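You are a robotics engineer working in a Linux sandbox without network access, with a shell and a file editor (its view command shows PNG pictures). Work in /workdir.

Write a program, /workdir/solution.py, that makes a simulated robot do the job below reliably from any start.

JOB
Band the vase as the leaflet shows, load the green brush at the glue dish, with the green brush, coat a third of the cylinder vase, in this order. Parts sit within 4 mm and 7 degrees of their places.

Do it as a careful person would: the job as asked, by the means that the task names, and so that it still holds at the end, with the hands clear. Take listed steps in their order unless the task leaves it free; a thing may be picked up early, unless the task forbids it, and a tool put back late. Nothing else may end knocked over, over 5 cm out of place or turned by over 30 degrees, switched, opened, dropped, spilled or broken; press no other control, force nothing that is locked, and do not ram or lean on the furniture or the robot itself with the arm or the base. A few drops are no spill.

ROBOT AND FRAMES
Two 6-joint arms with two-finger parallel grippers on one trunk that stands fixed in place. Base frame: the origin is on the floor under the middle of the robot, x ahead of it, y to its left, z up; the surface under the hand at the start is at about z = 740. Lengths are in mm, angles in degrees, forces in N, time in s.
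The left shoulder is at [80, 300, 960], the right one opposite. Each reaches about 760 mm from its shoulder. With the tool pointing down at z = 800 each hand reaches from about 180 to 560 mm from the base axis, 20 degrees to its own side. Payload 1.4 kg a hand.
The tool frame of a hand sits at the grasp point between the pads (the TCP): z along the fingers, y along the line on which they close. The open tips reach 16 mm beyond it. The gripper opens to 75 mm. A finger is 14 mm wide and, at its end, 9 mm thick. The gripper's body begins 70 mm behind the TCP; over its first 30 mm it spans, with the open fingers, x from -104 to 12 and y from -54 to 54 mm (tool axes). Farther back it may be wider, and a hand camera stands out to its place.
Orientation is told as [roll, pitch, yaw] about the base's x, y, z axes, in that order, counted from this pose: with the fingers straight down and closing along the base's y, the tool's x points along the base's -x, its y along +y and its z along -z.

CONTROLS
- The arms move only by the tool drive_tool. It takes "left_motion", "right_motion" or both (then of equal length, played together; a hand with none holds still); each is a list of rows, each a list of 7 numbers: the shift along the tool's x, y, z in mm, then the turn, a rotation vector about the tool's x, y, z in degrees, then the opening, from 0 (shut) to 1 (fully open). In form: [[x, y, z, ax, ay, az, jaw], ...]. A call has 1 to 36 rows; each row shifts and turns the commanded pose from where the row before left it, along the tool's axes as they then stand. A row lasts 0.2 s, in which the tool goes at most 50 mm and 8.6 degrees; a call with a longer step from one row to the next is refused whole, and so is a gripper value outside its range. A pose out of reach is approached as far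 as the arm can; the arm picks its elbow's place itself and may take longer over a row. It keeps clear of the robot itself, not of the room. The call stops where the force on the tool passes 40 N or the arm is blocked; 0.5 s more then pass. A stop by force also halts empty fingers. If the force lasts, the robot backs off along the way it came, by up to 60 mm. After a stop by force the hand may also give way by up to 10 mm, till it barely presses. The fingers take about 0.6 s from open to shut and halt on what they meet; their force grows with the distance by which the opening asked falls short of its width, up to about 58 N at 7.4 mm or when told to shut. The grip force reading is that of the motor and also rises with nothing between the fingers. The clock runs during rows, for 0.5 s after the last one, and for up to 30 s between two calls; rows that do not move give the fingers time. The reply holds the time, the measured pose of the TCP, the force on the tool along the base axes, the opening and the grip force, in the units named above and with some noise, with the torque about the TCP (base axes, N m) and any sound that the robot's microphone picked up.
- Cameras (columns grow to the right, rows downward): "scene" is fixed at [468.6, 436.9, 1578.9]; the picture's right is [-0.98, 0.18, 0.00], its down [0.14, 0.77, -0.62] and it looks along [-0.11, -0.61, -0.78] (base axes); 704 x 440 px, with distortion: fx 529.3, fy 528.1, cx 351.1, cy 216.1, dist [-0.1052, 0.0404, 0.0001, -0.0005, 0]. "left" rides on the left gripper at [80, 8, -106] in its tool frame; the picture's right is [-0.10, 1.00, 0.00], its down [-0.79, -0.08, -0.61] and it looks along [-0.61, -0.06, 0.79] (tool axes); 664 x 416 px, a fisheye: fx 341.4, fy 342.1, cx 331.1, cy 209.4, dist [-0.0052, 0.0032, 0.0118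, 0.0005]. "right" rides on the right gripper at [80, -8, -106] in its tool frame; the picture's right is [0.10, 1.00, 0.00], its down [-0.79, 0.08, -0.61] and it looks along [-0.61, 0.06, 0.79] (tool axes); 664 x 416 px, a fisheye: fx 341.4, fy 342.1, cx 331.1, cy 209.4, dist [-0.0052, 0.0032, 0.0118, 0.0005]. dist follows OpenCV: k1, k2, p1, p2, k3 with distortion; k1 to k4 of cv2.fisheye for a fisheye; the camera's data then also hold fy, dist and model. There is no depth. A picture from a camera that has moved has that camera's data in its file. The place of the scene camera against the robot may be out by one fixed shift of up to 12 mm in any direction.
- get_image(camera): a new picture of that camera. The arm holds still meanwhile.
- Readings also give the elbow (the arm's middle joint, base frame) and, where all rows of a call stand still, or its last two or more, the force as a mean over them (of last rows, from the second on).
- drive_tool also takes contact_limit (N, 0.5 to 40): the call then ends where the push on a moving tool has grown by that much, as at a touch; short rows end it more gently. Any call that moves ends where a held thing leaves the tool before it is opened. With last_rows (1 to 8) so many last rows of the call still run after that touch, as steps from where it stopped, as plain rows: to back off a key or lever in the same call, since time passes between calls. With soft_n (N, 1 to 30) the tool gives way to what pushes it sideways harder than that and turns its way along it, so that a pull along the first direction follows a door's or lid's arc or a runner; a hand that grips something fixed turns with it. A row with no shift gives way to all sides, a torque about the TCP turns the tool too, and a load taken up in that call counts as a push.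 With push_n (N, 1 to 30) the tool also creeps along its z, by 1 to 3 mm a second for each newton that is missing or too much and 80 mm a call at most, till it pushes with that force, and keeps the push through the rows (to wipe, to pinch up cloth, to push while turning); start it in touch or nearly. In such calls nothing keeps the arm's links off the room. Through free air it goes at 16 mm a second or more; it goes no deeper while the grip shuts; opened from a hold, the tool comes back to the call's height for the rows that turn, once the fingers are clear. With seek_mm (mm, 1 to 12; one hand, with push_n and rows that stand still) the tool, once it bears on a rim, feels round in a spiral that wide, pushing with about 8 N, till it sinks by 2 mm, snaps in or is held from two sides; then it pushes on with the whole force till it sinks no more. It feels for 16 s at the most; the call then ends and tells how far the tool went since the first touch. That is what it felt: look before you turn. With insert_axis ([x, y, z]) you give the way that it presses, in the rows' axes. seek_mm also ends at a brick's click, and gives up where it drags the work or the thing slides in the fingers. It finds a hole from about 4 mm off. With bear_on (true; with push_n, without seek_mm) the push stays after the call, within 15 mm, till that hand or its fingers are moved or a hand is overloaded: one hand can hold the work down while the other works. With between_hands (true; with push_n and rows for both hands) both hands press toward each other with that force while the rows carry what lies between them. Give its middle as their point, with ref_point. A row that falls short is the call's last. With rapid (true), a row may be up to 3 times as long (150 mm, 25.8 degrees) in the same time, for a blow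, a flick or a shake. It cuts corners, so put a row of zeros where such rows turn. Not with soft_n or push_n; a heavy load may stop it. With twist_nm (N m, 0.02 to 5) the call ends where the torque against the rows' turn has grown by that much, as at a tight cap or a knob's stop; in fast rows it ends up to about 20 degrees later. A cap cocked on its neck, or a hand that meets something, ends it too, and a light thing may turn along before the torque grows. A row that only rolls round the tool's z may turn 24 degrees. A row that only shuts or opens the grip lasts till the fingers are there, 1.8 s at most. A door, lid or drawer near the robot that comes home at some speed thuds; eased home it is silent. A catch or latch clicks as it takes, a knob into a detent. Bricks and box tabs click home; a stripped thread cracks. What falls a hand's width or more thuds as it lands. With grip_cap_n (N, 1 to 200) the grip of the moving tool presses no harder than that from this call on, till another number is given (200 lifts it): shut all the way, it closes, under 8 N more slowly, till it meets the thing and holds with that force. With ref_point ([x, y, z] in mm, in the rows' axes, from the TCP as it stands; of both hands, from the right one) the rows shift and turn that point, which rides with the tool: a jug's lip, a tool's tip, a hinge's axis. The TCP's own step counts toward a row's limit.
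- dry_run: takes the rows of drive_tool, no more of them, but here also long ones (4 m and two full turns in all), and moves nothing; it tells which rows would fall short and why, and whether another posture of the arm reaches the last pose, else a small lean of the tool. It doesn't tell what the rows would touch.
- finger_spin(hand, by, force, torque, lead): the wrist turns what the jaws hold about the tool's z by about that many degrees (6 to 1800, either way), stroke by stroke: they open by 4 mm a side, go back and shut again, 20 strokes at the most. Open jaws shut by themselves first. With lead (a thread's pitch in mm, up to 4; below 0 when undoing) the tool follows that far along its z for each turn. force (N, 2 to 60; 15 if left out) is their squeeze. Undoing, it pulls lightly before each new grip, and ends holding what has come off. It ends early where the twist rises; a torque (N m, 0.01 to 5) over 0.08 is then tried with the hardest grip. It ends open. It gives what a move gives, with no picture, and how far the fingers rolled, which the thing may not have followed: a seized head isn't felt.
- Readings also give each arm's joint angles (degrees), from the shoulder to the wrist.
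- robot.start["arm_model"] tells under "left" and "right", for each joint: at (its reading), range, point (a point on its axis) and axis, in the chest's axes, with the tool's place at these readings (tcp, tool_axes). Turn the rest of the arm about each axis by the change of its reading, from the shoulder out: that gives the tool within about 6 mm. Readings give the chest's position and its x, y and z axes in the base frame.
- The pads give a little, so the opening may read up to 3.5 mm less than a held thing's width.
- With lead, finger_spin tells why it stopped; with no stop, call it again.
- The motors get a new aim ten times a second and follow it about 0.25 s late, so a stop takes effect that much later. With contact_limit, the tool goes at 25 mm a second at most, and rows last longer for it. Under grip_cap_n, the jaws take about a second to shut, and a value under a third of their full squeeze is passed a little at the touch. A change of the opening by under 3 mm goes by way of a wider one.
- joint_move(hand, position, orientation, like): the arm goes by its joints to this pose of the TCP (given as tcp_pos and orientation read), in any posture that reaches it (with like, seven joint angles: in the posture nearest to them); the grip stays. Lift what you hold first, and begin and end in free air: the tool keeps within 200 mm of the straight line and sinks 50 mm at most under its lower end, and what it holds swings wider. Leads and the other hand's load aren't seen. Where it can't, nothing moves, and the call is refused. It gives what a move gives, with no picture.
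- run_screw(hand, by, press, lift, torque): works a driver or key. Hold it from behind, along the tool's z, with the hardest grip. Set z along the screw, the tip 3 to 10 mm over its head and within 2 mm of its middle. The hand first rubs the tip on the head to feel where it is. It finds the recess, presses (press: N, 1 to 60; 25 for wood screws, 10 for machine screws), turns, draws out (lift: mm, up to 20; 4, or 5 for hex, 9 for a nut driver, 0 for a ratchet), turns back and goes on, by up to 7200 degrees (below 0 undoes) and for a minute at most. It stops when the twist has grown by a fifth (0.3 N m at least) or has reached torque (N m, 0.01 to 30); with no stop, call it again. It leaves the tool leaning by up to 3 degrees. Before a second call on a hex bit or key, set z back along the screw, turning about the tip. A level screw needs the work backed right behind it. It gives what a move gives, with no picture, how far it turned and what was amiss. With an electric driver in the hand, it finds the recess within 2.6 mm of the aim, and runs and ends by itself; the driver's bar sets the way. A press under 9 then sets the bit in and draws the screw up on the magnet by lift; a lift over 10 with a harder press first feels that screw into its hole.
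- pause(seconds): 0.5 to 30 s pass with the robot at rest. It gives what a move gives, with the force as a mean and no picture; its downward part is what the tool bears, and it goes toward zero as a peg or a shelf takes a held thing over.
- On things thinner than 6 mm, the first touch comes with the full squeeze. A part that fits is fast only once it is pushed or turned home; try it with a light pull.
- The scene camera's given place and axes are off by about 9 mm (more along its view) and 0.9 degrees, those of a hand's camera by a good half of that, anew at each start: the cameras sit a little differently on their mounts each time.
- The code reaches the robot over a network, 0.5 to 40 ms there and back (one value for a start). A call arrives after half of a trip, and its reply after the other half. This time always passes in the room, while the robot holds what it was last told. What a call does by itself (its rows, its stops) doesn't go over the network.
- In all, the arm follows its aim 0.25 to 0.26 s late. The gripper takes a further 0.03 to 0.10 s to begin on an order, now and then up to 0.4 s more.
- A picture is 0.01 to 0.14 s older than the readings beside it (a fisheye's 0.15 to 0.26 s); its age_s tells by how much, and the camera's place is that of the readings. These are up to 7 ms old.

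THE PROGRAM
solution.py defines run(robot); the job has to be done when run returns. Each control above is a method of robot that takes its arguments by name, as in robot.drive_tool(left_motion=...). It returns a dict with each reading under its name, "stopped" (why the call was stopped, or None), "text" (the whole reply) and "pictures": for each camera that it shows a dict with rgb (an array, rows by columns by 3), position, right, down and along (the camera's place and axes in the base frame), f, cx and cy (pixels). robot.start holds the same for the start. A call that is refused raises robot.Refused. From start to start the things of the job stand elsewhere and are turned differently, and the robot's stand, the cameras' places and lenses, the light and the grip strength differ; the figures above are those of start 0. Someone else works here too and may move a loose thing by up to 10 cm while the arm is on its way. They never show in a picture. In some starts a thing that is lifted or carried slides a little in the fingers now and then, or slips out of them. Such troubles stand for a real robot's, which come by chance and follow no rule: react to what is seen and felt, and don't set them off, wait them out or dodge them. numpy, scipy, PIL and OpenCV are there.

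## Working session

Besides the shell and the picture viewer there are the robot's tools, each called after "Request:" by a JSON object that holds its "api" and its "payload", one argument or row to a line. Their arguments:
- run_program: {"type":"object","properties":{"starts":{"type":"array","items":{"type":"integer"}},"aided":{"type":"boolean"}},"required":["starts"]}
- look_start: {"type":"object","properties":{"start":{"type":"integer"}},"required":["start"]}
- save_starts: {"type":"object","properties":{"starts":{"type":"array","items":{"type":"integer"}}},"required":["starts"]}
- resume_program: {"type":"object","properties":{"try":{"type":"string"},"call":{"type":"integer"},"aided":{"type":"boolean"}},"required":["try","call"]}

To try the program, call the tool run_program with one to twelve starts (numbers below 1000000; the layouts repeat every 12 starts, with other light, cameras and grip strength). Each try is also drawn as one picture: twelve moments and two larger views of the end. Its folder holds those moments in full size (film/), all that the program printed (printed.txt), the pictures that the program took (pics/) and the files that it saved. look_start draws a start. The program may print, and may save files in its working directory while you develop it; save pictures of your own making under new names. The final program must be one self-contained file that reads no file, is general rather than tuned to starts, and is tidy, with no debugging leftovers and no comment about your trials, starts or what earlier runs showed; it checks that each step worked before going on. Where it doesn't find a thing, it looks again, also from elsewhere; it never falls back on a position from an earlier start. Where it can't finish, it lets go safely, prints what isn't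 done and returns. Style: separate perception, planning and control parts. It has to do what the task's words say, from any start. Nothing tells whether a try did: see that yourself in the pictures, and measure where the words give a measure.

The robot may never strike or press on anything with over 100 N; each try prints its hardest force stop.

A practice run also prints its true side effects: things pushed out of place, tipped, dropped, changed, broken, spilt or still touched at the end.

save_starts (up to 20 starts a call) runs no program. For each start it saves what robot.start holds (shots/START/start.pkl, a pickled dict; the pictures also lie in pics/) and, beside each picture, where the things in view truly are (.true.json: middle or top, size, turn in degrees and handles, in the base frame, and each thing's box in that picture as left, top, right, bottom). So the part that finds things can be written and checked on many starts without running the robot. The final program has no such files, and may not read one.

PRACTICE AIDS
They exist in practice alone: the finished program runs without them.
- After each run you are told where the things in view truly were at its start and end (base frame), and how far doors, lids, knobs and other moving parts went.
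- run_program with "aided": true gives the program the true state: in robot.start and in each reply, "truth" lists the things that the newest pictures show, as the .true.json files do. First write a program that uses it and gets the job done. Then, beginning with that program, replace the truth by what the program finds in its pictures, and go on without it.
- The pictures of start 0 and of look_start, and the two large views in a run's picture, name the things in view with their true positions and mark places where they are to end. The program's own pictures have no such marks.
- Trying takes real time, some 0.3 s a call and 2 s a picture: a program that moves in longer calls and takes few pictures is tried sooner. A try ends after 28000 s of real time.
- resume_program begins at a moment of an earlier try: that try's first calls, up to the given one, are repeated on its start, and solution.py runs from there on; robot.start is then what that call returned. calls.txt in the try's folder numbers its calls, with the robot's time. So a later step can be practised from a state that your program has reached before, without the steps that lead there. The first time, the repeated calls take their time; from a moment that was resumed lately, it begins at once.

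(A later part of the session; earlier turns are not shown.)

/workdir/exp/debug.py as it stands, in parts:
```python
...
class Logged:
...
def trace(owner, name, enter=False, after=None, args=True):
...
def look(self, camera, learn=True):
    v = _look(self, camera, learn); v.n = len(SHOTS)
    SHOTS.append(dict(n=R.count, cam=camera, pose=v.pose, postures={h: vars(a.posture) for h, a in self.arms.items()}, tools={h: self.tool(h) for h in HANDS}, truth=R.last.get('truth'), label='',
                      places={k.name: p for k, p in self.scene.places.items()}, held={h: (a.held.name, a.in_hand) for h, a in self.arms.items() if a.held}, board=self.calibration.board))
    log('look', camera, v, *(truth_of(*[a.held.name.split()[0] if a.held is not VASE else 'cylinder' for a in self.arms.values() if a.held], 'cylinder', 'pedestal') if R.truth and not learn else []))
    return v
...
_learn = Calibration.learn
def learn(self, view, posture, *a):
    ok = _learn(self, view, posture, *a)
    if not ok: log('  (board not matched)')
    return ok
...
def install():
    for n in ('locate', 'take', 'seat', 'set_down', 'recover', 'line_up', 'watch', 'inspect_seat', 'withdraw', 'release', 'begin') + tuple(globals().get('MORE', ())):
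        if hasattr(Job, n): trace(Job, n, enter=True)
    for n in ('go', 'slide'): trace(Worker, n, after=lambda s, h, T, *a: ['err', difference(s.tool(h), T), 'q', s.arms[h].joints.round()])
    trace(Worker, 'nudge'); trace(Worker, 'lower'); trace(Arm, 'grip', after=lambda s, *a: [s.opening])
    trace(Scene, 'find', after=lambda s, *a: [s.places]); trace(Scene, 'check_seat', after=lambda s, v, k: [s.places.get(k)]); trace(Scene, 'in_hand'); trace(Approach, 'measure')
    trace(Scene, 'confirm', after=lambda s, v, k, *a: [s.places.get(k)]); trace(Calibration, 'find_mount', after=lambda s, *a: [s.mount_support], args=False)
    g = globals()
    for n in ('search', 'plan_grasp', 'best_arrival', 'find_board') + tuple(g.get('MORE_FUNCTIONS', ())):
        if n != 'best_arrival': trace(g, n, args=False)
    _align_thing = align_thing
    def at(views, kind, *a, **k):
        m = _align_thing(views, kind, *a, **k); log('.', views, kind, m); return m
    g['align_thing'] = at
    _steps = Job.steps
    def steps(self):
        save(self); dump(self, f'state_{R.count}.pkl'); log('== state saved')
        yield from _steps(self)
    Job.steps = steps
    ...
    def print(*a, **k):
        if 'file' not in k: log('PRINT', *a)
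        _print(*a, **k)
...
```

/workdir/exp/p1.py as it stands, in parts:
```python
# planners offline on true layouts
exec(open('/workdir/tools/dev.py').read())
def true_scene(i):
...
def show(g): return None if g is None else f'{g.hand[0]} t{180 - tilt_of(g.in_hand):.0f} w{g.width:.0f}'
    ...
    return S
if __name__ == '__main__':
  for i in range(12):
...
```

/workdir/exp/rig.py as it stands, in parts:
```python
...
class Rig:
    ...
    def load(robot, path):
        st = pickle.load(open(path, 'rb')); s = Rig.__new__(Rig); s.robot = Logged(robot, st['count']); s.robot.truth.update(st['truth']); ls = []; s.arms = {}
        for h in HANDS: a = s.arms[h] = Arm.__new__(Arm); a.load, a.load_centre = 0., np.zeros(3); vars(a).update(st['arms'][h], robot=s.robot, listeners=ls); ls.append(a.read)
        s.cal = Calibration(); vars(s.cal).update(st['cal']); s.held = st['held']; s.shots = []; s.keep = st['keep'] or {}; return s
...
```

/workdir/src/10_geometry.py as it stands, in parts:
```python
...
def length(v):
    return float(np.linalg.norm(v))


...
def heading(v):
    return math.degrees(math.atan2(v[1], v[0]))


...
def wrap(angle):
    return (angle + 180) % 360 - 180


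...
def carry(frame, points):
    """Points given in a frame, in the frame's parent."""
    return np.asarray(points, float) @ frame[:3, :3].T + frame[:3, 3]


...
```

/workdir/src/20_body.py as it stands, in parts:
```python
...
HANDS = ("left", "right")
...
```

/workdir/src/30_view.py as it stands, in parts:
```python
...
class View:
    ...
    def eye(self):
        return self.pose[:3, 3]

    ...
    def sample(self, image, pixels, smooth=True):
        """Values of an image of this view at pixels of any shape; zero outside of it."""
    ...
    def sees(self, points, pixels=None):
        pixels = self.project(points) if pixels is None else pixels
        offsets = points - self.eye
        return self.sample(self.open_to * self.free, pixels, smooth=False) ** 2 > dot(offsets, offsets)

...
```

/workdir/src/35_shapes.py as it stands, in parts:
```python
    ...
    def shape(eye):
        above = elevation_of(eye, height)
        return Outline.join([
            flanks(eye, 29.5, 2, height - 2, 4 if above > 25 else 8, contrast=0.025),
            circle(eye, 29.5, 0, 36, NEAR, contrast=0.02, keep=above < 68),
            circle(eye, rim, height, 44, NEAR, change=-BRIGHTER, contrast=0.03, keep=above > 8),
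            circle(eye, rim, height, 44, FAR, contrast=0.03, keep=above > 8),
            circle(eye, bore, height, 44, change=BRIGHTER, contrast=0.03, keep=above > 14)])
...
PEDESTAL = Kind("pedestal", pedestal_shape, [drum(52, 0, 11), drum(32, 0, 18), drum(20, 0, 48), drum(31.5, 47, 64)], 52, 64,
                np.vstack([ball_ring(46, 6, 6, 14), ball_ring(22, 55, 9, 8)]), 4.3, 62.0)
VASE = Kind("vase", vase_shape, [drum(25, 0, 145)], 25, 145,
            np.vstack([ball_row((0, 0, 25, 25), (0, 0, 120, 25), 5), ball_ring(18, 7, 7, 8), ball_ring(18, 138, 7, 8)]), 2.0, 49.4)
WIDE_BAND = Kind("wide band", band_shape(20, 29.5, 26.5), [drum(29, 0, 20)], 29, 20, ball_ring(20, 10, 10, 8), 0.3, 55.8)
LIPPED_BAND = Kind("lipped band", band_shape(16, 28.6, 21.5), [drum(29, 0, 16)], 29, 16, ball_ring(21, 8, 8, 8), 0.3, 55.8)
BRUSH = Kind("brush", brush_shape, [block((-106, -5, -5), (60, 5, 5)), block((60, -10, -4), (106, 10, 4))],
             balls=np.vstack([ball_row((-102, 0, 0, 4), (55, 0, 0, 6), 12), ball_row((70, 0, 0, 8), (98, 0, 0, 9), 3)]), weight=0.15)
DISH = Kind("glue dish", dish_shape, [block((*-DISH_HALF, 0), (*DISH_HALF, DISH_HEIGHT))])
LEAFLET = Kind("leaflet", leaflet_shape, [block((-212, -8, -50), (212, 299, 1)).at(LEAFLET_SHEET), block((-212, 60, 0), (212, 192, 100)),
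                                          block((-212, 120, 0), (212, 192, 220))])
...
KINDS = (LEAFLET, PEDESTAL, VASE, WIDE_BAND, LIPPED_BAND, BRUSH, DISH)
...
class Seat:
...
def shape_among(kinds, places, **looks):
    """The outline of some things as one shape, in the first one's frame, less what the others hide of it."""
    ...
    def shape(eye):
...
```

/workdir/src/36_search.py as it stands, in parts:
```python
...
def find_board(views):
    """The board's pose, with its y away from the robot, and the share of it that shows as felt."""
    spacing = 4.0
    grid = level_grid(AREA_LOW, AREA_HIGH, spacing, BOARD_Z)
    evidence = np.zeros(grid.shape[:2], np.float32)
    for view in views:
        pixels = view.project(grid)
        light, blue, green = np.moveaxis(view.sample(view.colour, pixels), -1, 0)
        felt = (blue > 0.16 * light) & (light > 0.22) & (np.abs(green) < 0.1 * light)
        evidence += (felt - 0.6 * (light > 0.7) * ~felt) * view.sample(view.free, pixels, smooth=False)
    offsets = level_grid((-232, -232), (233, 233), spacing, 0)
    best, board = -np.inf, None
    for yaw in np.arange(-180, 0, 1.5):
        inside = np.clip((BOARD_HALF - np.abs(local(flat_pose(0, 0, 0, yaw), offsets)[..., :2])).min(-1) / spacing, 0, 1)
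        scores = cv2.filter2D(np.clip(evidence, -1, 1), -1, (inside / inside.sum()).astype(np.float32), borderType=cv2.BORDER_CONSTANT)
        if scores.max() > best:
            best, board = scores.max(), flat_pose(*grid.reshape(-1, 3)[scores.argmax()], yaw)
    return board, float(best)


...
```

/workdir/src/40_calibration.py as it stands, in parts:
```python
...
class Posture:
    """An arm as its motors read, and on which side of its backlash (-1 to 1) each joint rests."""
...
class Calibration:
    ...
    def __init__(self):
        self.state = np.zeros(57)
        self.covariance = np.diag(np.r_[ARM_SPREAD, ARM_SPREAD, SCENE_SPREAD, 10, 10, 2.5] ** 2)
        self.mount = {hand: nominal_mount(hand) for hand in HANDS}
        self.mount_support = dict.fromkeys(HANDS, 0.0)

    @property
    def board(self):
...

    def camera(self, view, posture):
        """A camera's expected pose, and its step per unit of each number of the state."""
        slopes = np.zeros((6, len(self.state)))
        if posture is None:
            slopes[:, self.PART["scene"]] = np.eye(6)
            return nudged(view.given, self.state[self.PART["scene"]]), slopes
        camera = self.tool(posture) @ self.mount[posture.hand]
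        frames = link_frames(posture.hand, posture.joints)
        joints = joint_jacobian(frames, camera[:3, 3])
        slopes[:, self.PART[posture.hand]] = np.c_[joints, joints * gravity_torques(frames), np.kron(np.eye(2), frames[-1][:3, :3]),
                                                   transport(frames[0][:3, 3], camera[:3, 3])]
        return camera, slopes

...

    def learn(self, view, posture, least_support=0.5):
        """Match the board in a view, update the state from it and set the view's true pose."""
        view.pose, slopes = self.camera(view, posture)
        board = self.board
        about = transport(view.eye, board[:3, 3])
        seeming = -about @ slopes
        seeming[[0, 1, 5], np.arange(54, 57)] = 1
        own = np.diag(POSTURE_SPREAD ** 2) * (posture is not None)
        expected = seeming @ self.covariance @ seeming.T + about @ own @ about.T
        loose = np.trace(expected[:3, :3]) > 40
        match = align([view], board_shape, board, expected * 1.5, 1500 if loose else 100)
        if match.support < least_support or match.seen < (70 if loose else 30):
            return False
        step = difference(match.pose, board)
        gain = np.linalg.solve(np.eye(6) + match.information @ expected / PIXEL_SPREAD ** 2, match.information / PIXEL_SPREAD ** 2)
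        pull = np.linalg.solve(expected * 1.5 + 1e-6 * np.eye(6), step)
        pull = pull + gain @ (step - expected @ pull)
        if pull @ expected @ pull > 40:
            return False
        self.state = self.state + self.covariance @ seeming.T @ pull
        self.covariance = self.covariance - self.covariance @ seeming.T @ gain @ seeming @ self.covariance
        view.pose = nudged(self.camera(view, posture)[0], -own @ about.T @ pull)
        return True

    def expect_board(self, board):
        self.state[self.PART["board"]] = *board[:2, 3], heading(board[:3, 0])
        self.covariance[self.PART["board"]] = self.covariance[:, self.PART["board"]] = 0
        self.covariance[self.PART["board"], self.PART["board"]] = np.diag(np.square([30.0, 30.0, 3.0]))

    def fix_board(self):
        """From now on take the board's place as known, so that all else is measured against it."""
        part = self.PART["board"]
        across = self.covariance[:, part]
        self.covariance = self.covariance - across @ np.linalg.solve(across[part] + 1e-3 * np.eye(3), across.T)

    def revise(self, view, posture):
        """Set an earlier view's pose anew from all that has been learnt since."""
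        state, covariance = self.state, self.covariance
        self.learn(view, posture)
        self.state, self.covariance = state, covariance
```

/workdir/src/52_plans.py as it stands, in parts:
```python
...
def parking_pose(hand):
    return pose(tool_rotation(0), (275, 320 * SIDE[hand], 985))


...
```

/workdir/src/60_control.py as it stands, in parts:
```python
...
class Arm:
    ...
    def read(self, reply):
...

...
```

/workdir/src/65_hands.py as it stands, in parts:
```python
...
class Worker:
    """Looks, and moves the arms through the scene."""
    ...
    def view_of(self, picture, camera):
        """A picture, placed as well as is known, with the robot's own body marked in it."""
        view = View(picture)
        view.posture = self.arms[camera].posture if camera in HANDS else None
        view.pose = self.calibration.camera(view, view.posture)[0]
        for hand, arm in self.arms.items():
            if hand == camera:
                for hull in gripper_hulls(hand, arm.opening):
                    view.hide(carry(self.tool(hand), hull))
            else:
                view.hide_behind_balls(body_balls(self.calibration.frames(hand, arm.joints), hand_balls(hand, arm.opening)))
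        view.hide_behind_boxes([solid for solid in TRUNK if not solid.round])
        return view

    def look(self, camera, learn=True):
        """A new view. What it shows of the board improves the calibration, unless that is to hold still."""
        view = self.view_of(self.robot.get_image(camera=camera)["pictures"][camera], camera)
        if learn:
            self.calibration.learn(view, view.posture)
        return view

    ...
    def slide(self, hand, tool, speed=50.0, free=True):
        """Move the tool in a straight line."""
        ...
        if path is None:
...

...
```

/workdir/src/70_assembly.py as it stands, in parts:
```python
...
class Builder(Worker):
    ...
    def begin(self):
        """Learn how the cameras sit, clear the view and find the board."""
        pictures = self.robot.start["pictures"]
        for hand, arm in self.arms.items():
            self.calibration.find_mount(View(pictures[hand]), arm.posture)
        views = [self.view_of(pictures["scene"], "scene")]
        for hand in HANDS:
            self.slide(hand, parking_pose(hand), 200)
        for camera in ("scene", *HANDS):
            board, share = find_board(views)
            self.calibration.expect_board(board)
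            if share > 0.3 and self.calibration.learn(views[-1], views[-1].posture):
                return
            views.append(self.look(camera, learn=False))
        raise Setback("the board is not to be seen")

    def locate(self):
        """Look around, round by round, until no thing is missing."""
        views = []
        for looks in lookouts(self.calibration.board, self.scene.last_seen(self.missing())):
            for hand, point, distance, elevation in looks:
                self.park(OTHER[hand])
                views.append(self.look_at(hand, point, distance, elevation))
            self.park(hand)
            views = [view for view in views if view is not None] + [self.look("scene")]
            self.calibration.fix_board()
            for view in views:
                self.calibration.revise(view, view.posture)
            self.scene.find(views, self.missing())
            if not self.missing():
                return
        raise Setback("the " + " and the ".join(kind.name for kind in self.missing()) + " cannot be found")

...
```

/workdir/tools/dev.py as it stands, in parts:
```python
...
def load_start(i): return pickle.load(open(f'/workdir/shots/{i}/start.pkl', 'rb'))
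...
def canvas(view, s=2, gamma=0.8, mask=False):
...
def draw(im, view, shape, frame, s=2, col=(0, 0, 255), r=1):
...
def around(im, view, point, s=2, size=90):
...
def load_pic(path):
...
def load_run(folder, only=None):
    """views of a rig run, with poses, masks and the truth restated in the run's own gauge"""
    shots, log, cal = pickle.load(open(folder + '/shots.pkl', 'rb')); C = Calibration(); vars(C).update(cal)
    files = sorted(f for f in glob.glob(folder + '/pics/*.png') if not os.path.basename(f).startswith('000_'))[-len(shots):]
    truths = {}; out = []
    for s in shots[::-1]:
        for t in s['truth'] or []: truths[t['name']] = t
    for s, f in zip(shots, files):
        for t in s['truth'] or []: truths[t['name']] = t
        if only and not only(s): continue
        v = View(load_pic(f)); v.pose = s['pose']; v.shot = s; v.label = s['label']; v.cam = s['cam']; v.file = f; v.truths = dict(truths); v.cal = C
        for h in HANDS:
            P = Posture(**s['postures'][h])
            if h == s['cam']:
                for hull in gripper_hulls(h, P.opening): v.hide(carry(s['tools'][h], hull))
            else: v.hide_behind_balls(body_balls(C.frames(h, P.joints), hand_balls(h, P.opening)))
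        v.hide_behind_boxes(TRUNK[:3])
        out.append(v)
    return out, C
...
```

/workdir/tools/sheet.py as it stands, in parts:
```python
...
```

```bash
cd /workdir && python - <<'EOF'
p='src/36_search.py'; s=open(p).read()
s=s.replace('''    """The board's pose, with its y away from the robot, and the share of it that shows as felt."""''','''    """Roughly the board's pose, with its y away from the robot."""''')
s=s.replace("* view.sample(view.free, pixels, smooth=False)\n    offsets","* view.sees(grid, pixels)\n    offsets")
s=s.replace("    return board, float(best)","    return board")
open(p,'w').write(s)

p='src/40_calibration.py'; s=open(p).read()
s=s.replace('''    def camera(self, view, posture):
        """A camera's expected pose, and its step per unit of each number of the state."""
        slopes = np.zeros((6, len(self.state)))''','''    def camera(self, view):
        """A camera's expected pose, and its step per unit of each number of the state."""
        posture, slopes = view.posture, np.zeros((6, len(self.state)))''')
s=s.replace("def learn(self, view, posture, least_support=0.5):","def learn(self, view):")
s=s.replace("self.camera(view, posture)","self.camera(view)").replace("* (posture is not None)","* (view.posture is not None)").replace("match.support < least_support","match.support < 0.5")
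i=s.index("    def expect_board")
s=s[:i]+'''    def revise(self, view):
        """Set a view's pose by the board without learning from it. Tells whether the board was matched."""
        before = self.state, self.covariance
        matched = self.learn(view)
        self.state, self.covariance = before
        return matched

    def expect_board(self, views):
        """Forget the board's place, and take it roughly from some views."""
        part, board = self.PART["board"], find_board(views)
        self.state[part] = *board[:2, 3], heading(board[:3, 0])
        self.covariance[part] = self.covariance[:, part] = 0
        self.covariance[part, part] = np.diag(np.square([25.0, 25.0, 3.5]))

    def settle_board(self, views):
        """Find the board's place from several views. It then counts as known, and all else is measured against it."""
        self.expect_board(views)
        before, outcomes = (self.state, self.covariance), []
        for first in range(len(views)):
            self.state, self.covariance = before
            outcomes.append((sum(self.learn(view) for view in views[first:] + views[:first]), self.state, self.covariance))
            if outcomes[-1][0] >= len(views) - 1:
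                break
        _, self.state, covariance = max(outcomes, key=lambda outcome: outcome[0])
        across = covariance[:, self.PART["board"]]
        self.covariance = covariance - across @ np.linalg.solve(across[self.PART["board"]] + 1e-3 * np.eye(3), across.T)
        self.board_settled = True


'''
s=s.replace("        self.mount_support = dict.fromkeys(HANDS, 0.0)\n","        self.mount_support = dict.fromkeys(HANDS, 0.0)\n        self.board_settled = False\n")
open(p,'w').write(s)

p='src/65_hands.py'; s=open(p).read()
s=s.replace("self.calibration.camera(view, view.posture)[0]","self.calibration.camera(view)[0]")
s=s.replace('''        if learn:
            self.calibration.learn(view, view.posture)''','''        if learn and self.calibration.board_settled:
            self.calibration.learn(view)''')
open(p,'w').write(s)

p='src/70_assembly.py'; s=open(p).read()
i=s.index('        views = [self.view_of(pictures["scene"]'); j=s.index("    def locate")
s=s[:i]+'''        views = [self.view_of(picture, camera) for camera, picture in pictures.items()]
        for hand in HANDS:
            self.slide(hand, parking_pose(hand), 200)
        self.calibration.expect_board(views + [self.look("scene")])

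'''+s[j:]
s=s.replace('''            self.calibration.fix_board()
            for view in views:
                self.calibration.revise(view, view.posture)
''','''            if not self.calibration.board_settled or sum(map(self.calibration.revise, views)) < 2:
                self.calibration.settle_board(views)
                for view in views:
                    self.calibration.revise(view)
''')
s=s.replace("clear the view and find the board.","clear the view and find the board roughly.")
open(p,'w').write(s)

p='exp/debug.py'; s=open(p).read()
s=s.replace("def learn(self, view, posture, *a):\n    ok = _learn(self, view, posture, *a)","def learn(self, view):\n    ok = _learn(self, view)")
s=s.replace("trace(Scene, 'confirm'","trace(Calibration, 'settle_board', after=lambda s, *a: [s.board]); trace(Scene, 'confirm'")
open(p,'w').write(s)
p='tools/dev.py'; s=open(p).read()
s=s.replace("v.truths = dict(truths); v.cal = C","v.truths = dict(truths); v.cal = C; v.posture = None if s['cam'] == 'scene' else Posture(**s['postures'][s['cam']])")
open(p,'w').write(s)
EOF
cat > exp/b3.py <<'EOF'
exec(open('/workdir/tools/dev.py').read())
BO = {0:(385,-158,-130),1:(410,-49,-135),2:(480,-96,-89),3:(410,-120,-135),4:(375,-156,-135),5:(375,-85,-135),6:(490,-59,-141),7:(445,-14,-135),8:(445,-85,-135),9:(493,-62,-138),10:(445,-14,-135),11:(445,-14,-135)}
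files = [(i, f'/workdir/shots/{i}/pics/') for i in sorted(map(int, os.listdir('/workdir/shots')))] + [(int(d.split('start')[1]), d + '/pics/') for d in sorted(glob.glob('/workdir/runs/02[13]_*'))]
class Rb: pass
for i, f in files:
    r = Rb(); r.start = load_start(i % 12); w = Worker(r)
    vs = [w.view_of(load_pic(f + f'000_{c}.png'), c) for c in ('scene', 'left', 'right')]; b = find_board(vs); t = BO[i % 12]; e = length(b[:2, 3] - t[:2])
    print(f'{i}:{e:.0f}/{wrap(heading(b[:3,0]) - t[2]):.0f}' + ('!!!' if e > 35 else ''), end='  ', flush=True)
EOF
python exp/b3.py; python tools/build.py exp/debug.py
```

```text
0:8/1  1:16/-2  2:12/0  3:13/2  4:6/0  5:8/-2  6:18/-2  7:11/0  8:12/-2  9:7/2  10:14/2  11:18/0  12:12/-0  13:7/0  14:16/0  15:24/0  16:5/-2  17:10/0  18:7/-3  19:7/-2  20:4/-2  21:7/2  22:7/2  23:39/-2!!!  24:8/1  25:19/0  26:18/0  27:8/0  28:13/3  29:31/-4  30:11/-4  31:14/0  36:2/1  37:15/-3  38:9/0  39:4/0  40:9/0  41:16/0  42:4/-3  43:11/0  44:10/0  45:15/2  46:7/2  47:14/0  51:18/0  54:15/-2  57:10/0  58:15/0  
```

Request:
{"api": "run_program", "payload": {
  "starts": [57,51,54,58],
  "aided": true
}}

```text
start 57: the program ran to its end; ended at 287 s after 144 calls; force stops 0; side effects: none; picture: runs/024_start57/film.png
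truly, at the start (base frame, mm): glass pedestal middle [512.0, -98.0, 780.0], turned 177.0 degrees; cylinder vase middle [573.0, 2.0, 820.0], turned -138.0 degrees; wide rhinestone band middle [317.0, -116.0, 758.0], turned -41.0 degrees; lipped rhinestone band middle [392.0, -202.0, 756.0], turned -46.0 degrees; green brush middle [449.0, 5.0, 771.0], turned -138.0 degrees; glue dish middle [734.0, 169.0, 753.0], turned -82.0 degrees; vase project board middle [493.0, -62.0, 756.0], turned -138.0 degrees; vase leaflet middle [688.0, -264.0, 873.0], turned -145.0 degrees
truly, at the end (base frame, mm): glass pedestal middle [512.0, -98.0, 780.0], turned 177.0 degrees; cylinder vase middle [513.0, -98.0, 870.0], turned -147.0 degrees; wide rhinestone band middle [512.0, -98.0, 822.0], turned -60.0 degrees; lipped rhinestone band middle [513.0, -98.0, 938.0], turned -35.0 degrees; green brush middle [449.0, 5.0, 771.0], turned -138.0 degrees; glue dish middle [734.0, 169.0, 753.0], turned -82.0 degrees; vase project board middle [494.0, -62.0, 756.0], turned -138.0 degrees; vase leaflet middle [688.0, -264.0, 873.0], turned -145.0 degrees
sim time 287.3 calls 144 pics 57 cpu 65

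start 51: the program ran to its end; ended at 734 s after 263 calls; force stops 0; side effects: dressed cuff is still touched; picture: runs/024_start51/film.png
truly, at the start (base frame, mm): glass pedestal middle [457.0, 54.0, 780.0], turned -54.0 degrees; cylinder vase middle [552.0, -112.0, 820.0], turned 50.0 degrees; wide rhinestone band middle [276.0, -191.0, 758.0], turned -135.0 degrees; lipped rhinestone band middle [344.0, -322.0, 754.0], turned 37.0 degrees; green brush middle [277.0, -37.0, 746.0], turned -132.0 degrees; glue dish middle [641.0, 76.0, 753.0], turned 177.0 degrees; vase project board middle [410.0, -120.0, 756.0], turned -135.0 degrees; vase leaflet middle [653.0, -225.0, 873.0], turned -132.0 degrees
truly, at the end (base frame, mm): glass pedestal middle [458.0, 55.0, 780.0], turned -54.0 degrees; cylinder vase middle [457.0, 55.0, 870.0], turned 70.0 degrees; wide rhinestone band middle [279.0, -197.0, 803.0], turned -135.0 degrees; lipped rhinestone band middle [344.0, -322.0, 754.0], turned 36.0 degrees; green brush middle [277.0, -37.0, 746.0], turned -132.0 degrees; glue dish middle [641.0, 76.0, 753.0], turned 177.0 degrees; vase project board middle [410.0, -120.0, 756.0], turned -135.0 degrees; vase leaflet middle [653.0, -225.0, 873.0], turned -132.0 degrees
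Setback in 'seat the vase': the vase does not sit in its place.
Setback in 'seat the wide band': there is no clear way for the left hand.
Setback in 'seat the wide band': the vase is not where it was.
Setback in 'find the things': there is no clear way for the left hand.
Setback in 'find the things': there is no clear way for the left hand.
Setback in 'find the things': there is no clear way for the left hand.
Setback in 'find the things': there is no clear way for the left hand.
Setback in 'find the things': there is no clear way for the left hand.
Setback in 'find the things': there is no clear way for the left hand.
Setback in 'find the things': there is no clear way for the left hand.
Setback in 'find the things': there is no clear way for the left hand.
Setback in 'find the things': there is no clear way for the left hand.
Traceback (most recent call last):
  File "solution.py", line 2161, in run
    job.work()
    ~~~~~~~~^^
  File "solution.py", line 2051, in work
    self.park(hand)
    ~~~~~~~~~^^^^^^
  File "solution.py", line 1784, in park
    self.go(hand, parking_pose(hand))
    ~~~~~~~^^^^^^^^^^^^^^^^^^^^^^^^^^
  File "solution.py", line 2102, in g
    try: r = f(*a, **k)
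             ~^^^^^^^^^
  File "solution.py", line 1759, in go
    raise Setback(f"there is no clear way for the {hand} hand")
<run_path>.Setback: there is no clear way for the left hand

sim time 734.5 calls 263 pics 75 cpu 312

start 54: the program ran to its end; ended at 254 s after 123 calls; force stops 0; side effects: none; picture: runs/024_start54/film.png
truly, at the start (base frame, mm): glass pedestal middle [498.0, -143.0, 780.0], turned 44.0 degrees; cylinder vase middle [679.0, -11.0, 820.0], turned -92.0 degrees; wide rhinestone band middle [320.0, -114.0, 758.0], turned 10.0 degrees; lipped rhinestone band middle [395.0, -222.0, 756.0], turned 24.0 degrees; green brush middle [449.0, 10.0, 771.0], turned -141.0 degrees; glue dish middle [718.0, 174.0, 753.0], turned 173.0 degrees; vase project board middle [490.0, -59.0, 756.0], turned -141.0 degrees; vase leaflet middle [701.0, -213.0, 873.0], turned -134.0 degrees
truly, at the end (base frame, mm): glass pedestal middle [498.0, -143.0, 780.0], turned 44.0 degrees; cylinder vase middle [498.0, -143.0, 870.0], turned -95.0 degrees; wide rhinestone band middle [498.0, -143.0, 822.0], turned -10.0 degrees; lipped rhinestone band middle [498.0, -143.0, 938.0], turned 44.0 degrees; green brush middle [449.0, 10.0, 771.0], turned -141.0 degrees; glue dish middle [718.0, 174.0, 753.0], turned 173.0 degrees; vase project board middle [490.0, -59.0, 756.0], turned -141.0 degrees
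sim time 253.8 calls 123 pics 49 cpu 62

start 58: the program ran to its end; ended at 275 s after 143 calls; force stops 0; side effects: none; picture: runs/024_start58/film.png
truly, at the start (base frame, mm): glass pedestal middle [551.0, 182.0, 779.0], turned -49.0 degrees; cylinder vase middle [661.0, 121.0, 812.0], turned -134.0 degrees; wide rhinestone band middle [327.0, -69.0, 758.0], turned -139.0 degrees; lipped rhinestone band middle [424.0, -141.0, 756.0], turned 132.0 degrees; green brush middle [434.0, 39.0, 754.0], turned 155.0 degrees; glue dish middle [659.0, 305.0, 753.0], turned 20.0 degrees; vase project board middle [445.0, -14.0, 756.0], turned -135.0 degrees; vase leaflet middle [683.0, -128.0, 873.0], turned -134.0 degrees; teal ribbon spool middle [354.0, -714.0, 754.0], turned -135.0 degrees
truly, at the end (base frame, mm): glass pedestal middle [448.0, -48.0, 780.0], turned -79.0 degrees; cylinder vase middle [449.0, -48.0, 870.0], turned -155.0 degrees; wide rhinestone band middle [449.0, -47.0, 822.0], turned -139.0 degrees; lipped rhinestone band middle [449.0, -47.0, 938.0], turned 141.0 degrees; green brush middle [434.0, 39.0, 754.0], turned 155.0 degrees; glue dish middle [659.0, 305.0, 753.0], turned 20.0 degrees; vase project board middle [446.0, -14.0, 756.0], turned -135.0 degrees
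sim time 275.1 calls 143 pics 52 cpu 61
```

```bash
cd /workdir && cut -c1-260 runs/024_start51/log.txt | head -150
```

```text
   0    0.0 > begin
   0    0.0  find_mount = None {left:0.79 right:0.00}
   0    0.0  find_mount = None {left:0.79 right:0.91}
   1    3.4  slide left <275.0,320.0,985.0 t0.0 y180> 200 = None err [-0.04 -0.98 -0.51  0.22  0.01  0.07] q [  4.  -3. 106.  77.  90.   4.]
   2    6.0  slide right <275.0,-320.0,985.0 t0.0 y180> 200 = None err [-1.43 -0.84 -0.51 -0.02  0.01  0.23] q [ -5.  -3. 107.  77.  90.  -5.]
   3    6.0  look scene V0
   3    6.0  find_board = <424.0,-108.0,748.0 t0.0 y-135> cpu1.0
   3    6.0 == state saved
   3    6.0 > locate
   5    9.8  look right V1
   7   12.1  look right V2
   8   14.6  go right <275.0,-320.0,985.0 t0.0 y180> = None err [ 1.49 -3.17  1.38 -0.46 -0.2  -0.07] q [ -5.  -3. 106.  77.  91.  -5.]
  10   18.2  look left V3
  12   21.1  look left V4
  13   24.1  go left <275.0,320.0,985.0 t0.0 y180> = None err [-2.2   2.08  0.88  0.33 -0.11 -0.33] q [  5.  -3. 107.  77.  90.   5.]
  14   24.1  look scene V5
  14   24.1   find_board = <416.0,-112.0,748.0 t0.0 y-135> cpu1.2
  14   24.1  settle_board Calibration (V1 V2 V3 V4 V5) = None <419.3,-121.9,748.0 t0.0 y-135> cpu1.8
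  14   24.1   search = (M(<591.9,-164.7,741.3 t0.7 y-132> s0.55 n606) M(<591.8,-164.6,741.4 t0.5 y-132> s0.55 n606) M(<591.7,-164.5,741.5 t0.4 y-132> s0.55 n606) M(<594.0,-167.1,738.5 t0.9 y-133> s0.53 n610)) cpu3.6
  14   24.1   search = (M(<466.1,54.9,749.0 t1.3 y-0> s0.61 n446) M(<465.2,55.1,747.4 t3.6 y0> s0.27 n448) M(<295.9,-159.0,742.6 t4.9 y-0> s0.21 n547) M(<602.3,-485.2,738.6 t2.5 y-0> s0.15 n663)) cpu4.5
  14   24.1   search = (M(<562.1,-114.3,750.0 t0.4 y0> s0.66 n332) M(<562.1,-114.4,749.9 t0.4 y0> s0.66 n332) M(<562.1,-114.5,749.9 t0.5 y0> s0.66 n332) M(<519.4,-214.6,744.2 t0.6 y-0> s0.20 n407)) cpu3.9
  14   24.1   search = (M(<283.8,-191.4,749.1 t1.1 y-0> s0.64 n361) M(<351.9,-321.2,744.5 t14.3 y-0> s0.39 n365) M(<654.2,34.5,742.2 t5.5 y0> s0.19 n448) M(<658.6,110.2,746.2 t6.6 y0> s0.18 n432)) cpu4.5
  14   24.1   search = (M(<352.5,-322.5,747.9 t13.0 y-0> s0.50 n368) M(<283.8,-192.0,748.3 t1.0 y-0> s0.39 n362) M(<283.2,-198.7,750.0 t16.6 y-0> s0.35 n377) M(<650.9,102.8,740.2 t12.9 y1> s0.20 n456)) cpu3.0
  14   24.1   search = (M(<284.0,-38.9,745.7 t1.8 y-132> s0.75 n312) M(<284.0,-38.8,745.8 t2.6 y-132> s0.75 n312) M(<284.0,-38.8,745.7 t0.7 y-132> s0.75 n312) M(<283.7,-39.1,745.5 t2.2 y-132> s0.71 n311)) cpu3.9
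  14   24.1   . (V1 V2 V3 V4 V5) brush M(<284.0,-38.9,745.7 t2.2 y-132> s0.75 n312)
  14   24.1   search = (M(<653.3,74.0,739.3 t0.1 y177> s0.80 n264) M(<653.4,74.0,739.2 t0.2 y-3> s0.80 n264) M(<654.2,83.5,738.9 t0.3 y177> s0.54 n264) M(<652.9,63.0,739.0 t0.2 y-4> s0.51 n264)) cpu3.1
  14   24.1   confirm (V1 V2 V3 V4 V5) glue dish = True <653.3,74.0,739.3 t0.1 y177>
  14   24.1   confirm (V1 V2 V3 V4 V5) brush = True <284.0,-38.9,745.7 t2.6 y-132>
  14   24.1   confirm (V1 V2 V3 V4 V5) vase = True <562.0,-114.5,749.8 t0.4 y0>
  14   24.1   confirm (V1 V2 V3 V4 V5) wide band = True <284.0,-191.6,749.1 t0.3 y-0>
  14   24.1   confirm (V1 V2 V3 V4 V5) pedestal = True <466.4,54.7,748.8 t0.9 y-0>
  14   24.1   confirm (V1 V2 V3 V4 V5) lipped band = True <352.5,-322.5,747.9 t13.1 y-0>
  14   24.1  find (V1 V2 V3 V4 V5) (leaflet pedestal vase wide band lipped band brush glue dish) = None {leaflet:<591.9,-164.7,740.0 t0.0 y-132> glue dish:<653.3,74.0,739.3 t0.1 y177> brush:<284.0,-38.9,745.7 t2.6 y-132> vase:<562.0,-114.5,749.8 t0.4 y0> wide 
  14   24.1 == state saved
  14   24.1 > seat vase
  14   24.1  plan_grasp = Grasp(right tilt35 [49.2   0.   73.12] off113 open75)
  14   24.1  > take vase Grasp(right tilt35 [49.2   0.   73.12] off113 open75)
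  15   55.1   grip Arm 75.00 = None 75.10
  16   58.2   go right <498.7,-136.5,929.9 t35.2 y-160> = None err [-4.06 -1.84 -2.48  0.06  0.82  0.12] q [21. 22. 96. 29. 90. -2.]
  17   58.2   look right V6
  17   58.2   confirm (V6) vase = True <562.1,-113.9,749.6 t0.3 y-0>
  18   60.6   slide right <527.8,-126.2,888.7 t34.7 y-160> 60 = None err [-1.14  0.45 -2.45 -0.23  0.58  0.15] q [21. 32. 90. 25. 90. -1.]
  19   60.6   look right V7
  19   60.6   confirm (V7) vase = True <561.9,-113.9,750.5 t0.1 y-0>
  20   63.6   slide right <560.3,-114.4,838.6 t35.0 y-160> 40.00 = None err [ 0.1   1.05 -2.17  0.05  0.23  0.07] q [21. 43. 84. 19. 90. -1.]
  21   65.0   slide right <560.3,-114.4,838.6 t35.0 y-160> 20.00 = None err [ 0.44  0.87 -1.57  0.11  0.13  0.07] q [21. 42. 84. 19. 90. -1.]
  22   66.6   grip Arm 0 = None 49.20
  23   68.6   slide right <560.9,-113.9,871.9 t35.0 y-160> = None err [ 3.27  1.53  0.96  0.37 -0.87 -0.  ] q [21. 40. 81. 24. 91. -1.]
  24   68.6   look right V8 glas:[457.0, 54.0, 780.0]t0 cyli:[555.0, -110.0, 855.0]t1
  24   68.6    . (V8) vase M(<565.4,-112.2,787.9 t0.4 y-0> s0.85 n41)
  24   68.6   in_hand (V8) vase <564.2,-112.4,872.9 t35.9 y-160> <48.8,0.0,71.4 t34.9 y-156> = <48.9,-0.2,69.6 t35.6 y-156>
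  24   68.6  > watch left [467.31  54.15 812.83] (<468.3,52.8,919.8 t35.3 y-141> <467.8,53.1,883.8 t35.3 y-141> <433.2,22.5,949.2 t35.3 y-141>)
  26   73.1   look left V9
  26   73.1  watch = V9
  26   73.1  confirm (V9) pedestal = True <468.4,53.2,749.2 t0.3 y-0>
  27   76.9  go right <467.1,53.0,920.3 t35.7 y-140> = None err [-4.3   4.22 -2.58  0.1   0.1   0.57] q [42. 38. 73. 34. 91. -1.]
  28   76.9  look right V10 glas:[457.0, 54.0, 780.0]t0 cyli:[452.0, 60.0, 899.0]t1
  28   76.9   . (V10) vase M(<463.8,57.9,832.3 t0.4 y21> s0.92 n42)
  28   76.9  in_hand (V10) vase <462.8,57.3,917.7 t35.7 y-139> <48.9,-0.2,69.6 t35.6 y-156> = <48.8,-0.3,70.0 t35.4 y-156>
  28   76.9  > line_up right
  29   76.9   look left V11 glas:[457.0, 54.0, 780.0]t0 cyli:[452.0, 61.0, 900.0]t1
  30   76.9   look right V12 glas:[457.0, 54.0, 780.0]t0 cyli:[452.0, 61.0, 900.0]t1
  30   76.9    . (V11) vase M(<462.7,60.4,836.9 t0.5 y21> s0.55 n59)
  30   76.9    . (V11) pedestal M(<467.3,54.8,748.8 t0.9 y-0> s0.55 n90)
  30   76.9    . (V12) vase M(<463.9,58.0,832.3 t0.5 y21> s0.91 n42)
  30   76.9    . (V12) pedestal M(<468.9,52.5,748.1 t0.2 y-0> s0.39 n71)
  30   76.9   measure {left:V11 right:V12} <462.8,57.3,917.7 t35.7 y-139> 4.00 = ([  5.6   -5.45 -22.42] [-0.11  0.2  -0.14])
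  31   79.3   slide right <470.5,53.7,905.3 t35.5 y-140> 25 = None err [ 1.67 -1.46 -0.03 -0.03 -0.05 -0.39] q [41. 40. 73. 32. 90. -2.]
  32   79.3   look left V13 glas:[457.0, 54.0, 780.0]t0 cyli:[463.0, 53.0, 887.0]t1
  33   79.3   look right V14 glas:[457.0, 54.0, 780.0]t0 cyli:[463.0, 53.0, 887.0]t1
  33   79.3    . (V13) vase M(<473.1,53.4,824.6 t0.3 y20> s0.55 n58)
  33   79.3    . (V13) pedestal M(<467.8,54.7,748.6 t1.1 y-0> s0.56 n90)
  33   79.3    . (V14) vase M(<473.1,52.7,819.7 t0.3 y20> s0.88 n42)
  33   79.3    . (V14) pedestal M(<467.2,55.3,749.0 t0.3 y-0> s0.34 n85)
  33   79.3   measure {left:V13 right:V14} <472.1,52.2,905.2 t35.5 y-140> 2.00 = ([-5.18  2.56 -9.35] [ 0.02  0.12 -0.23])
  34   81.3   slide right <469.1,56.6,905.9 t35.4 y-140> 25 = None err [ 2.1   0.2   1.78  0.41 -0.45  0.02] q [42. 40. 73. 32. 91. -1.]
  35   81.3   look left V15 glas:[457.0, 54.0, 780.0]t0 cyli:[462.0, 57.0, 889.0]t1
  36   81.3   look right V16 glas:[457.0, 54.0, 780.0]t0 cyli:[462.0, 57.0, 889.0]t1
  36   81.3    . (V15) vase M(<472.3,57.7,826.8 t1.0 y20> s0.52 n57)
  36   81.3    . (V15) pedestal M(<467.8,54.4,748.7 t1.3 y0> s0.57 n90)
  36   81.3    . (V16) vase M(<472.7,57.9,822.3 t0.9 y20> s0.86 n42)
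  36   81.3    . (V16) pedestal M(<468.4,56.2,748.7 t0.4 y-0> s0.30 n78)
  36   81.3   measure {left:V15 right:V16} <471.2,56.8,907.7 t36.0 y-140> 2.00 = ([ -5.79  -2.66 -14.08] [-0.55 -0.2  -0.01])
  39   91.7   nudge right [472.66  57.88 822.17] [-3.08 -0.14  0.  ] = None
  40   91.7   look left V17 glas:[457.0, 54.0, 780.0]t0 cyli:[460.0, 58.0, 889.0]t0
  41   91.7   look right V18 glas:[457.0, 54.0, 780.0]t0 cyli:[460.0, 58.0, 889.0]t0
  41   91.7    . (V17) vase M(<470.0,58.1,827.3 t0.7 y20> s0.52 n58)
  41   91.7    . (V17) pedestal M(<467.7,54.5,748.7 t1.2 y0> s0.53 n90)
  41   91.7    . (V18) vase M(<469.8,58.0,822.7 t0.6 y20> s0.90 n42)
  41   91.7    . (V18) pedestal M(<468.1,55.6,748.8 t0.5 y-0> s0.32 n80)
  41   91.7   measure {left:V17 right:V18} <469.2,56.9,908.1 t35.7 y-140> 2.00 = ([ -3.54  -2.92 -14.59] [-0.42 -0.42 -0.  ])
  46  108.8   nudge right [469.9   58.01 822.54] [-0.74 -0.31  0.  ] = None
  47  108.8   look left V19 glas:[457.0, 54.0, 780.0]t0 cyli:[459.0, 58.0, 888.0]t0
  48  108.8   look right V20 glas:[457.0, 54.0, 780.0]t0 cyli:[459.0, 58.0, 888.0]t0
  48  108.8    . (V19) vase M(<469.8,58.8,826.3 t0.5 y20> s0.51 n59)
  48  108.8    . (V19) pedestal M(<468.0,54.7,748.8 t1.4 y0> s0.52 n90)
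  48  108.8    . (V20) vase M(<469.5,58.5,821.7 t0.6 y20> s0.90 n42)
  48  108.8    . (V20) pedestal M(<468.0,55.0,749.1 t0.4 y-0> s0.34 n81)
  48  108.8   measure {left:V19 right:V20} <468.9,57.4,907.0 t35.7 y-140> 2.00 = ([ -0.81  -3.43 -11.24] [-0.37 -0.11 -0.14])
  52  122.6   nudge right [469.48  58.49 821.71] [ 1.37 -1.41  0.  ] = None
  53  122.6   look left V21 glas:[457.0, 54.0, 780.0]t0 cyli:[461.0, 58.0, 888.0]t1
  54  122.6   look right V22 glas:[457.0, 54.0, 780.0]t0 cyli:[461.0, 58.0, 888.0]t1
  54  122.6    . (V21) vase M(<471.4,58.0,826.5 t1.1 y20> s0.52 n58)
  54  122.6    . (V21) pedestal M(<468.1,54.7,748.6 t1.4 y0> s0.52 n90)
  54  122.6    . (V22) vase M(<471.3,57.3,821.7 t0.8 y20> s0.86 n42)
  54  122.6    . (V22) pedestal M(<468.3,54.9,748.8 t0.4 y-0> s0.32 n80)
  54  122.6   measure {left:V21 right:V22} <470.1,56.4,907.2 t35.8 y-140> 2.00 = ([ -4.75  -2.73 -13.9 ] [-0.32 -0.15 -0.01])
  59  139.8   nudge right [471.1   57.23 821.91] [-2.07 -0.23  0.  ] = None
  60  139.8   look left V23 glas:[457.0, 54.0, 780.0]t0 cyli:[458.0, 57.0, 887.0]t0
  61  139.8   look right V24 glas:[457.0, 54.0, 780.0]t0 cyli:[458.0, 57.0, 887.0]t0
  61  139.8    . (V23) vase M(<467.7,56.8,825.1 t0.7 y20> s0.53 n59)
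  61  139.8    . (V23) pedestal M(<468.5,54.5,748.4 t1.3 y-0> s0.56 n90)
  61  139.8    . (V24) vase M(<467.9,56.2,820.4 t0.4 y20> s0.86 n42)
  61  139.8    . (V24) pedestal M(<467.9,55.0,749.0 t0.5 y-0> s0.32 n86)
  61  139.8   measure {left:V23 right:V24} <467.7,55.5,905.9 t35.1 y-140> 2.00 = ([ -0.64  -1.94 -12.78] [ 0.2  -0.82  0.01])
  65  153.5   nudge right [467.64  56.03 820.6 ] [1.87 0.39 0.  ] = None
  66  153.5   look left V25 glas:[457.0, 54.0, 780.0]t0 cyli:[459.0, 58.0, 887.0]t0
  67  153.5   look right V26 glas:[457.0, 54.0, 780.0]t0 cyli:[459.0, 58.0, 887.0]t0
  67  153.5    . (V25) vase M(<469.8,57.4,824.5 t1.2 y20> s0.58 n58)
  67  153.5    . (V25) pedestal M(<468.4,54.6,748.3 t1.3 y-0> s0.53 n90)
  67  153.5    . (V26) vase M(<469.4,56.6,819.9 t0.6 y20> s0.86 n42)
  67  153.5    . (V26) pedestal M(<469.1,54.7,748.4 t0.4 y-0> s0.33 n84)
  67  153.5   measure {left:V25 right:V26} <468.8,55.9,905.4 t35.4 y-140> 2.00 = ([ -2.81  -2.29 -12.15] [ 0.02 -0.2   0.  ])
  67  153.5  line_up = ([469.23  56.53 820.1 ] 12.15)
  68  156.5  lower right [469.23  56.53 820.1 ] 21.15 = 16.14
  69  158.4  lower right [469.23  56.53 803.95] -10.00 = -5.96
  69  158.4  > line_up right
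  70  158.4   look left V27 glas:[457.0, 54.0, 780.0]t0 cyli:[459.0, 57.0, 876.0]t1
  71  158.4   look right V28 glas:[457.0, 54.0, 780.0]t0 cyli:[459.0, 57.0, 876.0]t1
  71  158.4    . (V27) vase M(<469.1,55.5,814.5 t1.4 y20> s0.58 n59)
  71  158.4    . (V27) pedestal M(<468.4,54.6,748.2 t1.2 y-0> s0.54 n90)
  71  158.4    . (V28) vase M(<468.4,54.7,809.4 t0.6 y20> s0.76 n42)
  71  158.4    . (V28) pedestal M(<468.6,54.2,748.7 t0.5 y-0> s0.34 n102)
  71  158.4   measure {left:V27 right:V28} <469.0,55.1,895.2 t34.3 y-140> 4.00 = ([ 0.85 -0.36  0.91] [ 0.76 -0.56  0.05])
  72  160.6   slide right <471.1,55.5,906.1 t35.2 y-140> 25 = None err [-0.86  0.05 -4.52 -0.07  0.15 -0.06] q [41. 40. 73. 33. 90. -1.]
  73  160.6   look left V29 glas:[457.0, 54.0, 780.0]t0 cyli:[460.0, 57.0, 883.0]t0
  74  160.6   look right V30 glas:[457.0, 54.0, 780.0]t0 cyli:[460.0, 57.0, 883.0]t0
  74  160.6    . (V29) vase M(<470.5,56.3,821.0 t0.9 y20> s0.55 n60)
  74  160.6    . (V29) pedestal M(<468.4,54.7,748.6 t1.3 y-0> s0.55 n90)
  74  160.6    . (V30) vase M(<470.2,56.2,816.1 t0.3 y20> s0.88 n42)
  74  160.6    . (V30) pedestal M(<467.9,54.4,749.6 t0.6 y-0> s0.35 n90)
  74  160.6   measure {left:V29 right:V30} <470.2,55.6,901.6 t35.1 y-141> 2.00 = ([-1.06 -0.97 -5.65] [ 0.17 -0.43 -0.01])
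  74  160.6  line_up = ([470.25  56.22 816.13] 5.65)
  75  163.2  lower right [470.25  56.22 816.13] 14.65 = 0.60
  76  165.1  lower right [470.25  56.22 815.54] -10.00 = -6.86
  76  165.1  > line_up right
  77  165.1   look left V31 glas:[458.0, 55.0, 780.0]t0 cyli:[462.0, 57.0, 889.0]t0
  78  165.1   look right V32 glas:[458.0, 55.0, 780.0]t0 cyli:[462.0, 57.0, 889.0]t0
  78  165.1    . (V31) vase M(<472.5,57.3,826.8 t0.7 y20> s0.49 n59)
  78  165.1    . (V31) pedestal M(<468.5,54.7,748.5 t1.4 y0> s0.53 n90)
```

```bash
cd /workdir && cat > tools/show.py <<'EOF'
# show.py RUN out.png scale size  n[:what] ...   : views with the believed outlines (red) and the true ones (green), cropped around a thing
exec(open('/workdir/tools/dev.py').read())
KN = dict(pedestal=PEDESTAL, vase=VASE, wide=WIDE_BAND, lipped=LIPPED_BAND, brush=BRUSH, dish=DISH)
def views_of(run, wanted):
    folder = glob.glob(f'/workdir/runs/{run}*')[0]; shots = pickle.load(open(folder + '/shots.pkl', 'rb'))[0]; ns = {shots[k]['n'] for k in wanted}
    vs, C = load_run(folder, lambda s: s['n'] in ns); by = {v.shot['n']: v for v in vs}
    out = [by[shots[k]['n']] for k in wanted]
    for v in out:
        v.places = {k: v.shot['places'][k.name] for k in KINDS if k.name in v.shot['places']}
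        for h, (n, H) in v.shot['held'].items(): v.places[next(k for k in KINDS if k.name == n)] = v.shot['tools'][h] @ H
    return out
if __name__ == '__main__':
    run, out, s, size = sys.argv[1], sys.argv[2], int(sys.argv[3]), int(sys.argv[4]); tiles = []
    specs = [a.split(':') for a in sys.argv[5:]]
    for v, sp in zip(views_of(run, [int(a[0]) for a in specs]), specs):
        im = canvas(v, s)
        if len(sp) < 4 or sp[3] != 'raw':
            for k, P in v.places.items():
                if k is not LEAFLET: draw(im, v, shape_among([k], v.places), P, s, (0, 0, 255), 0.8)
        if len(sp) > 1: im = around(im, v, carry(v.places[KN[sp[1]]], (float(sp[2]) if len(sp) > 2 else 0) * (X if sp[1] == 'brush' else Z)), s, size)
        im = im.copy(); cv2.putText(im, f'V{sp[0]} {v.cam}', (4, 16), 0, 0.55, (0, 255, 255), 1); tiles.append(im)
    cols = max(1, min(len(tiles), 1500 // tiles[0].shape[1])); H, W = max(t.shape[0] for t in tiles), max(t.shape[1] for t in tiles)
    tiles = [cv2.copyMakeBorder(t, 0, H - t.shape[0], 0, W - t.shape[1], 0) for t in tiles]; tiles += [tiles[0] * 0] * (-len(tiles) % cols)
    cv2.imwrite(out, np.vstack([np.hstack(tiles[k:k + cols]) for k in range(0, len(tiles), cols)]))
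EOF
python tools/show.py 024_start51 viz/a.png 1 0 25 26 && python tools/show.py 024_start51 viz/b.png 3 110 25:pedestal:64:raw 26:pedestal:64:raw 25:pedestal:64 26:pedestal:64
```

```text
(no output)
```

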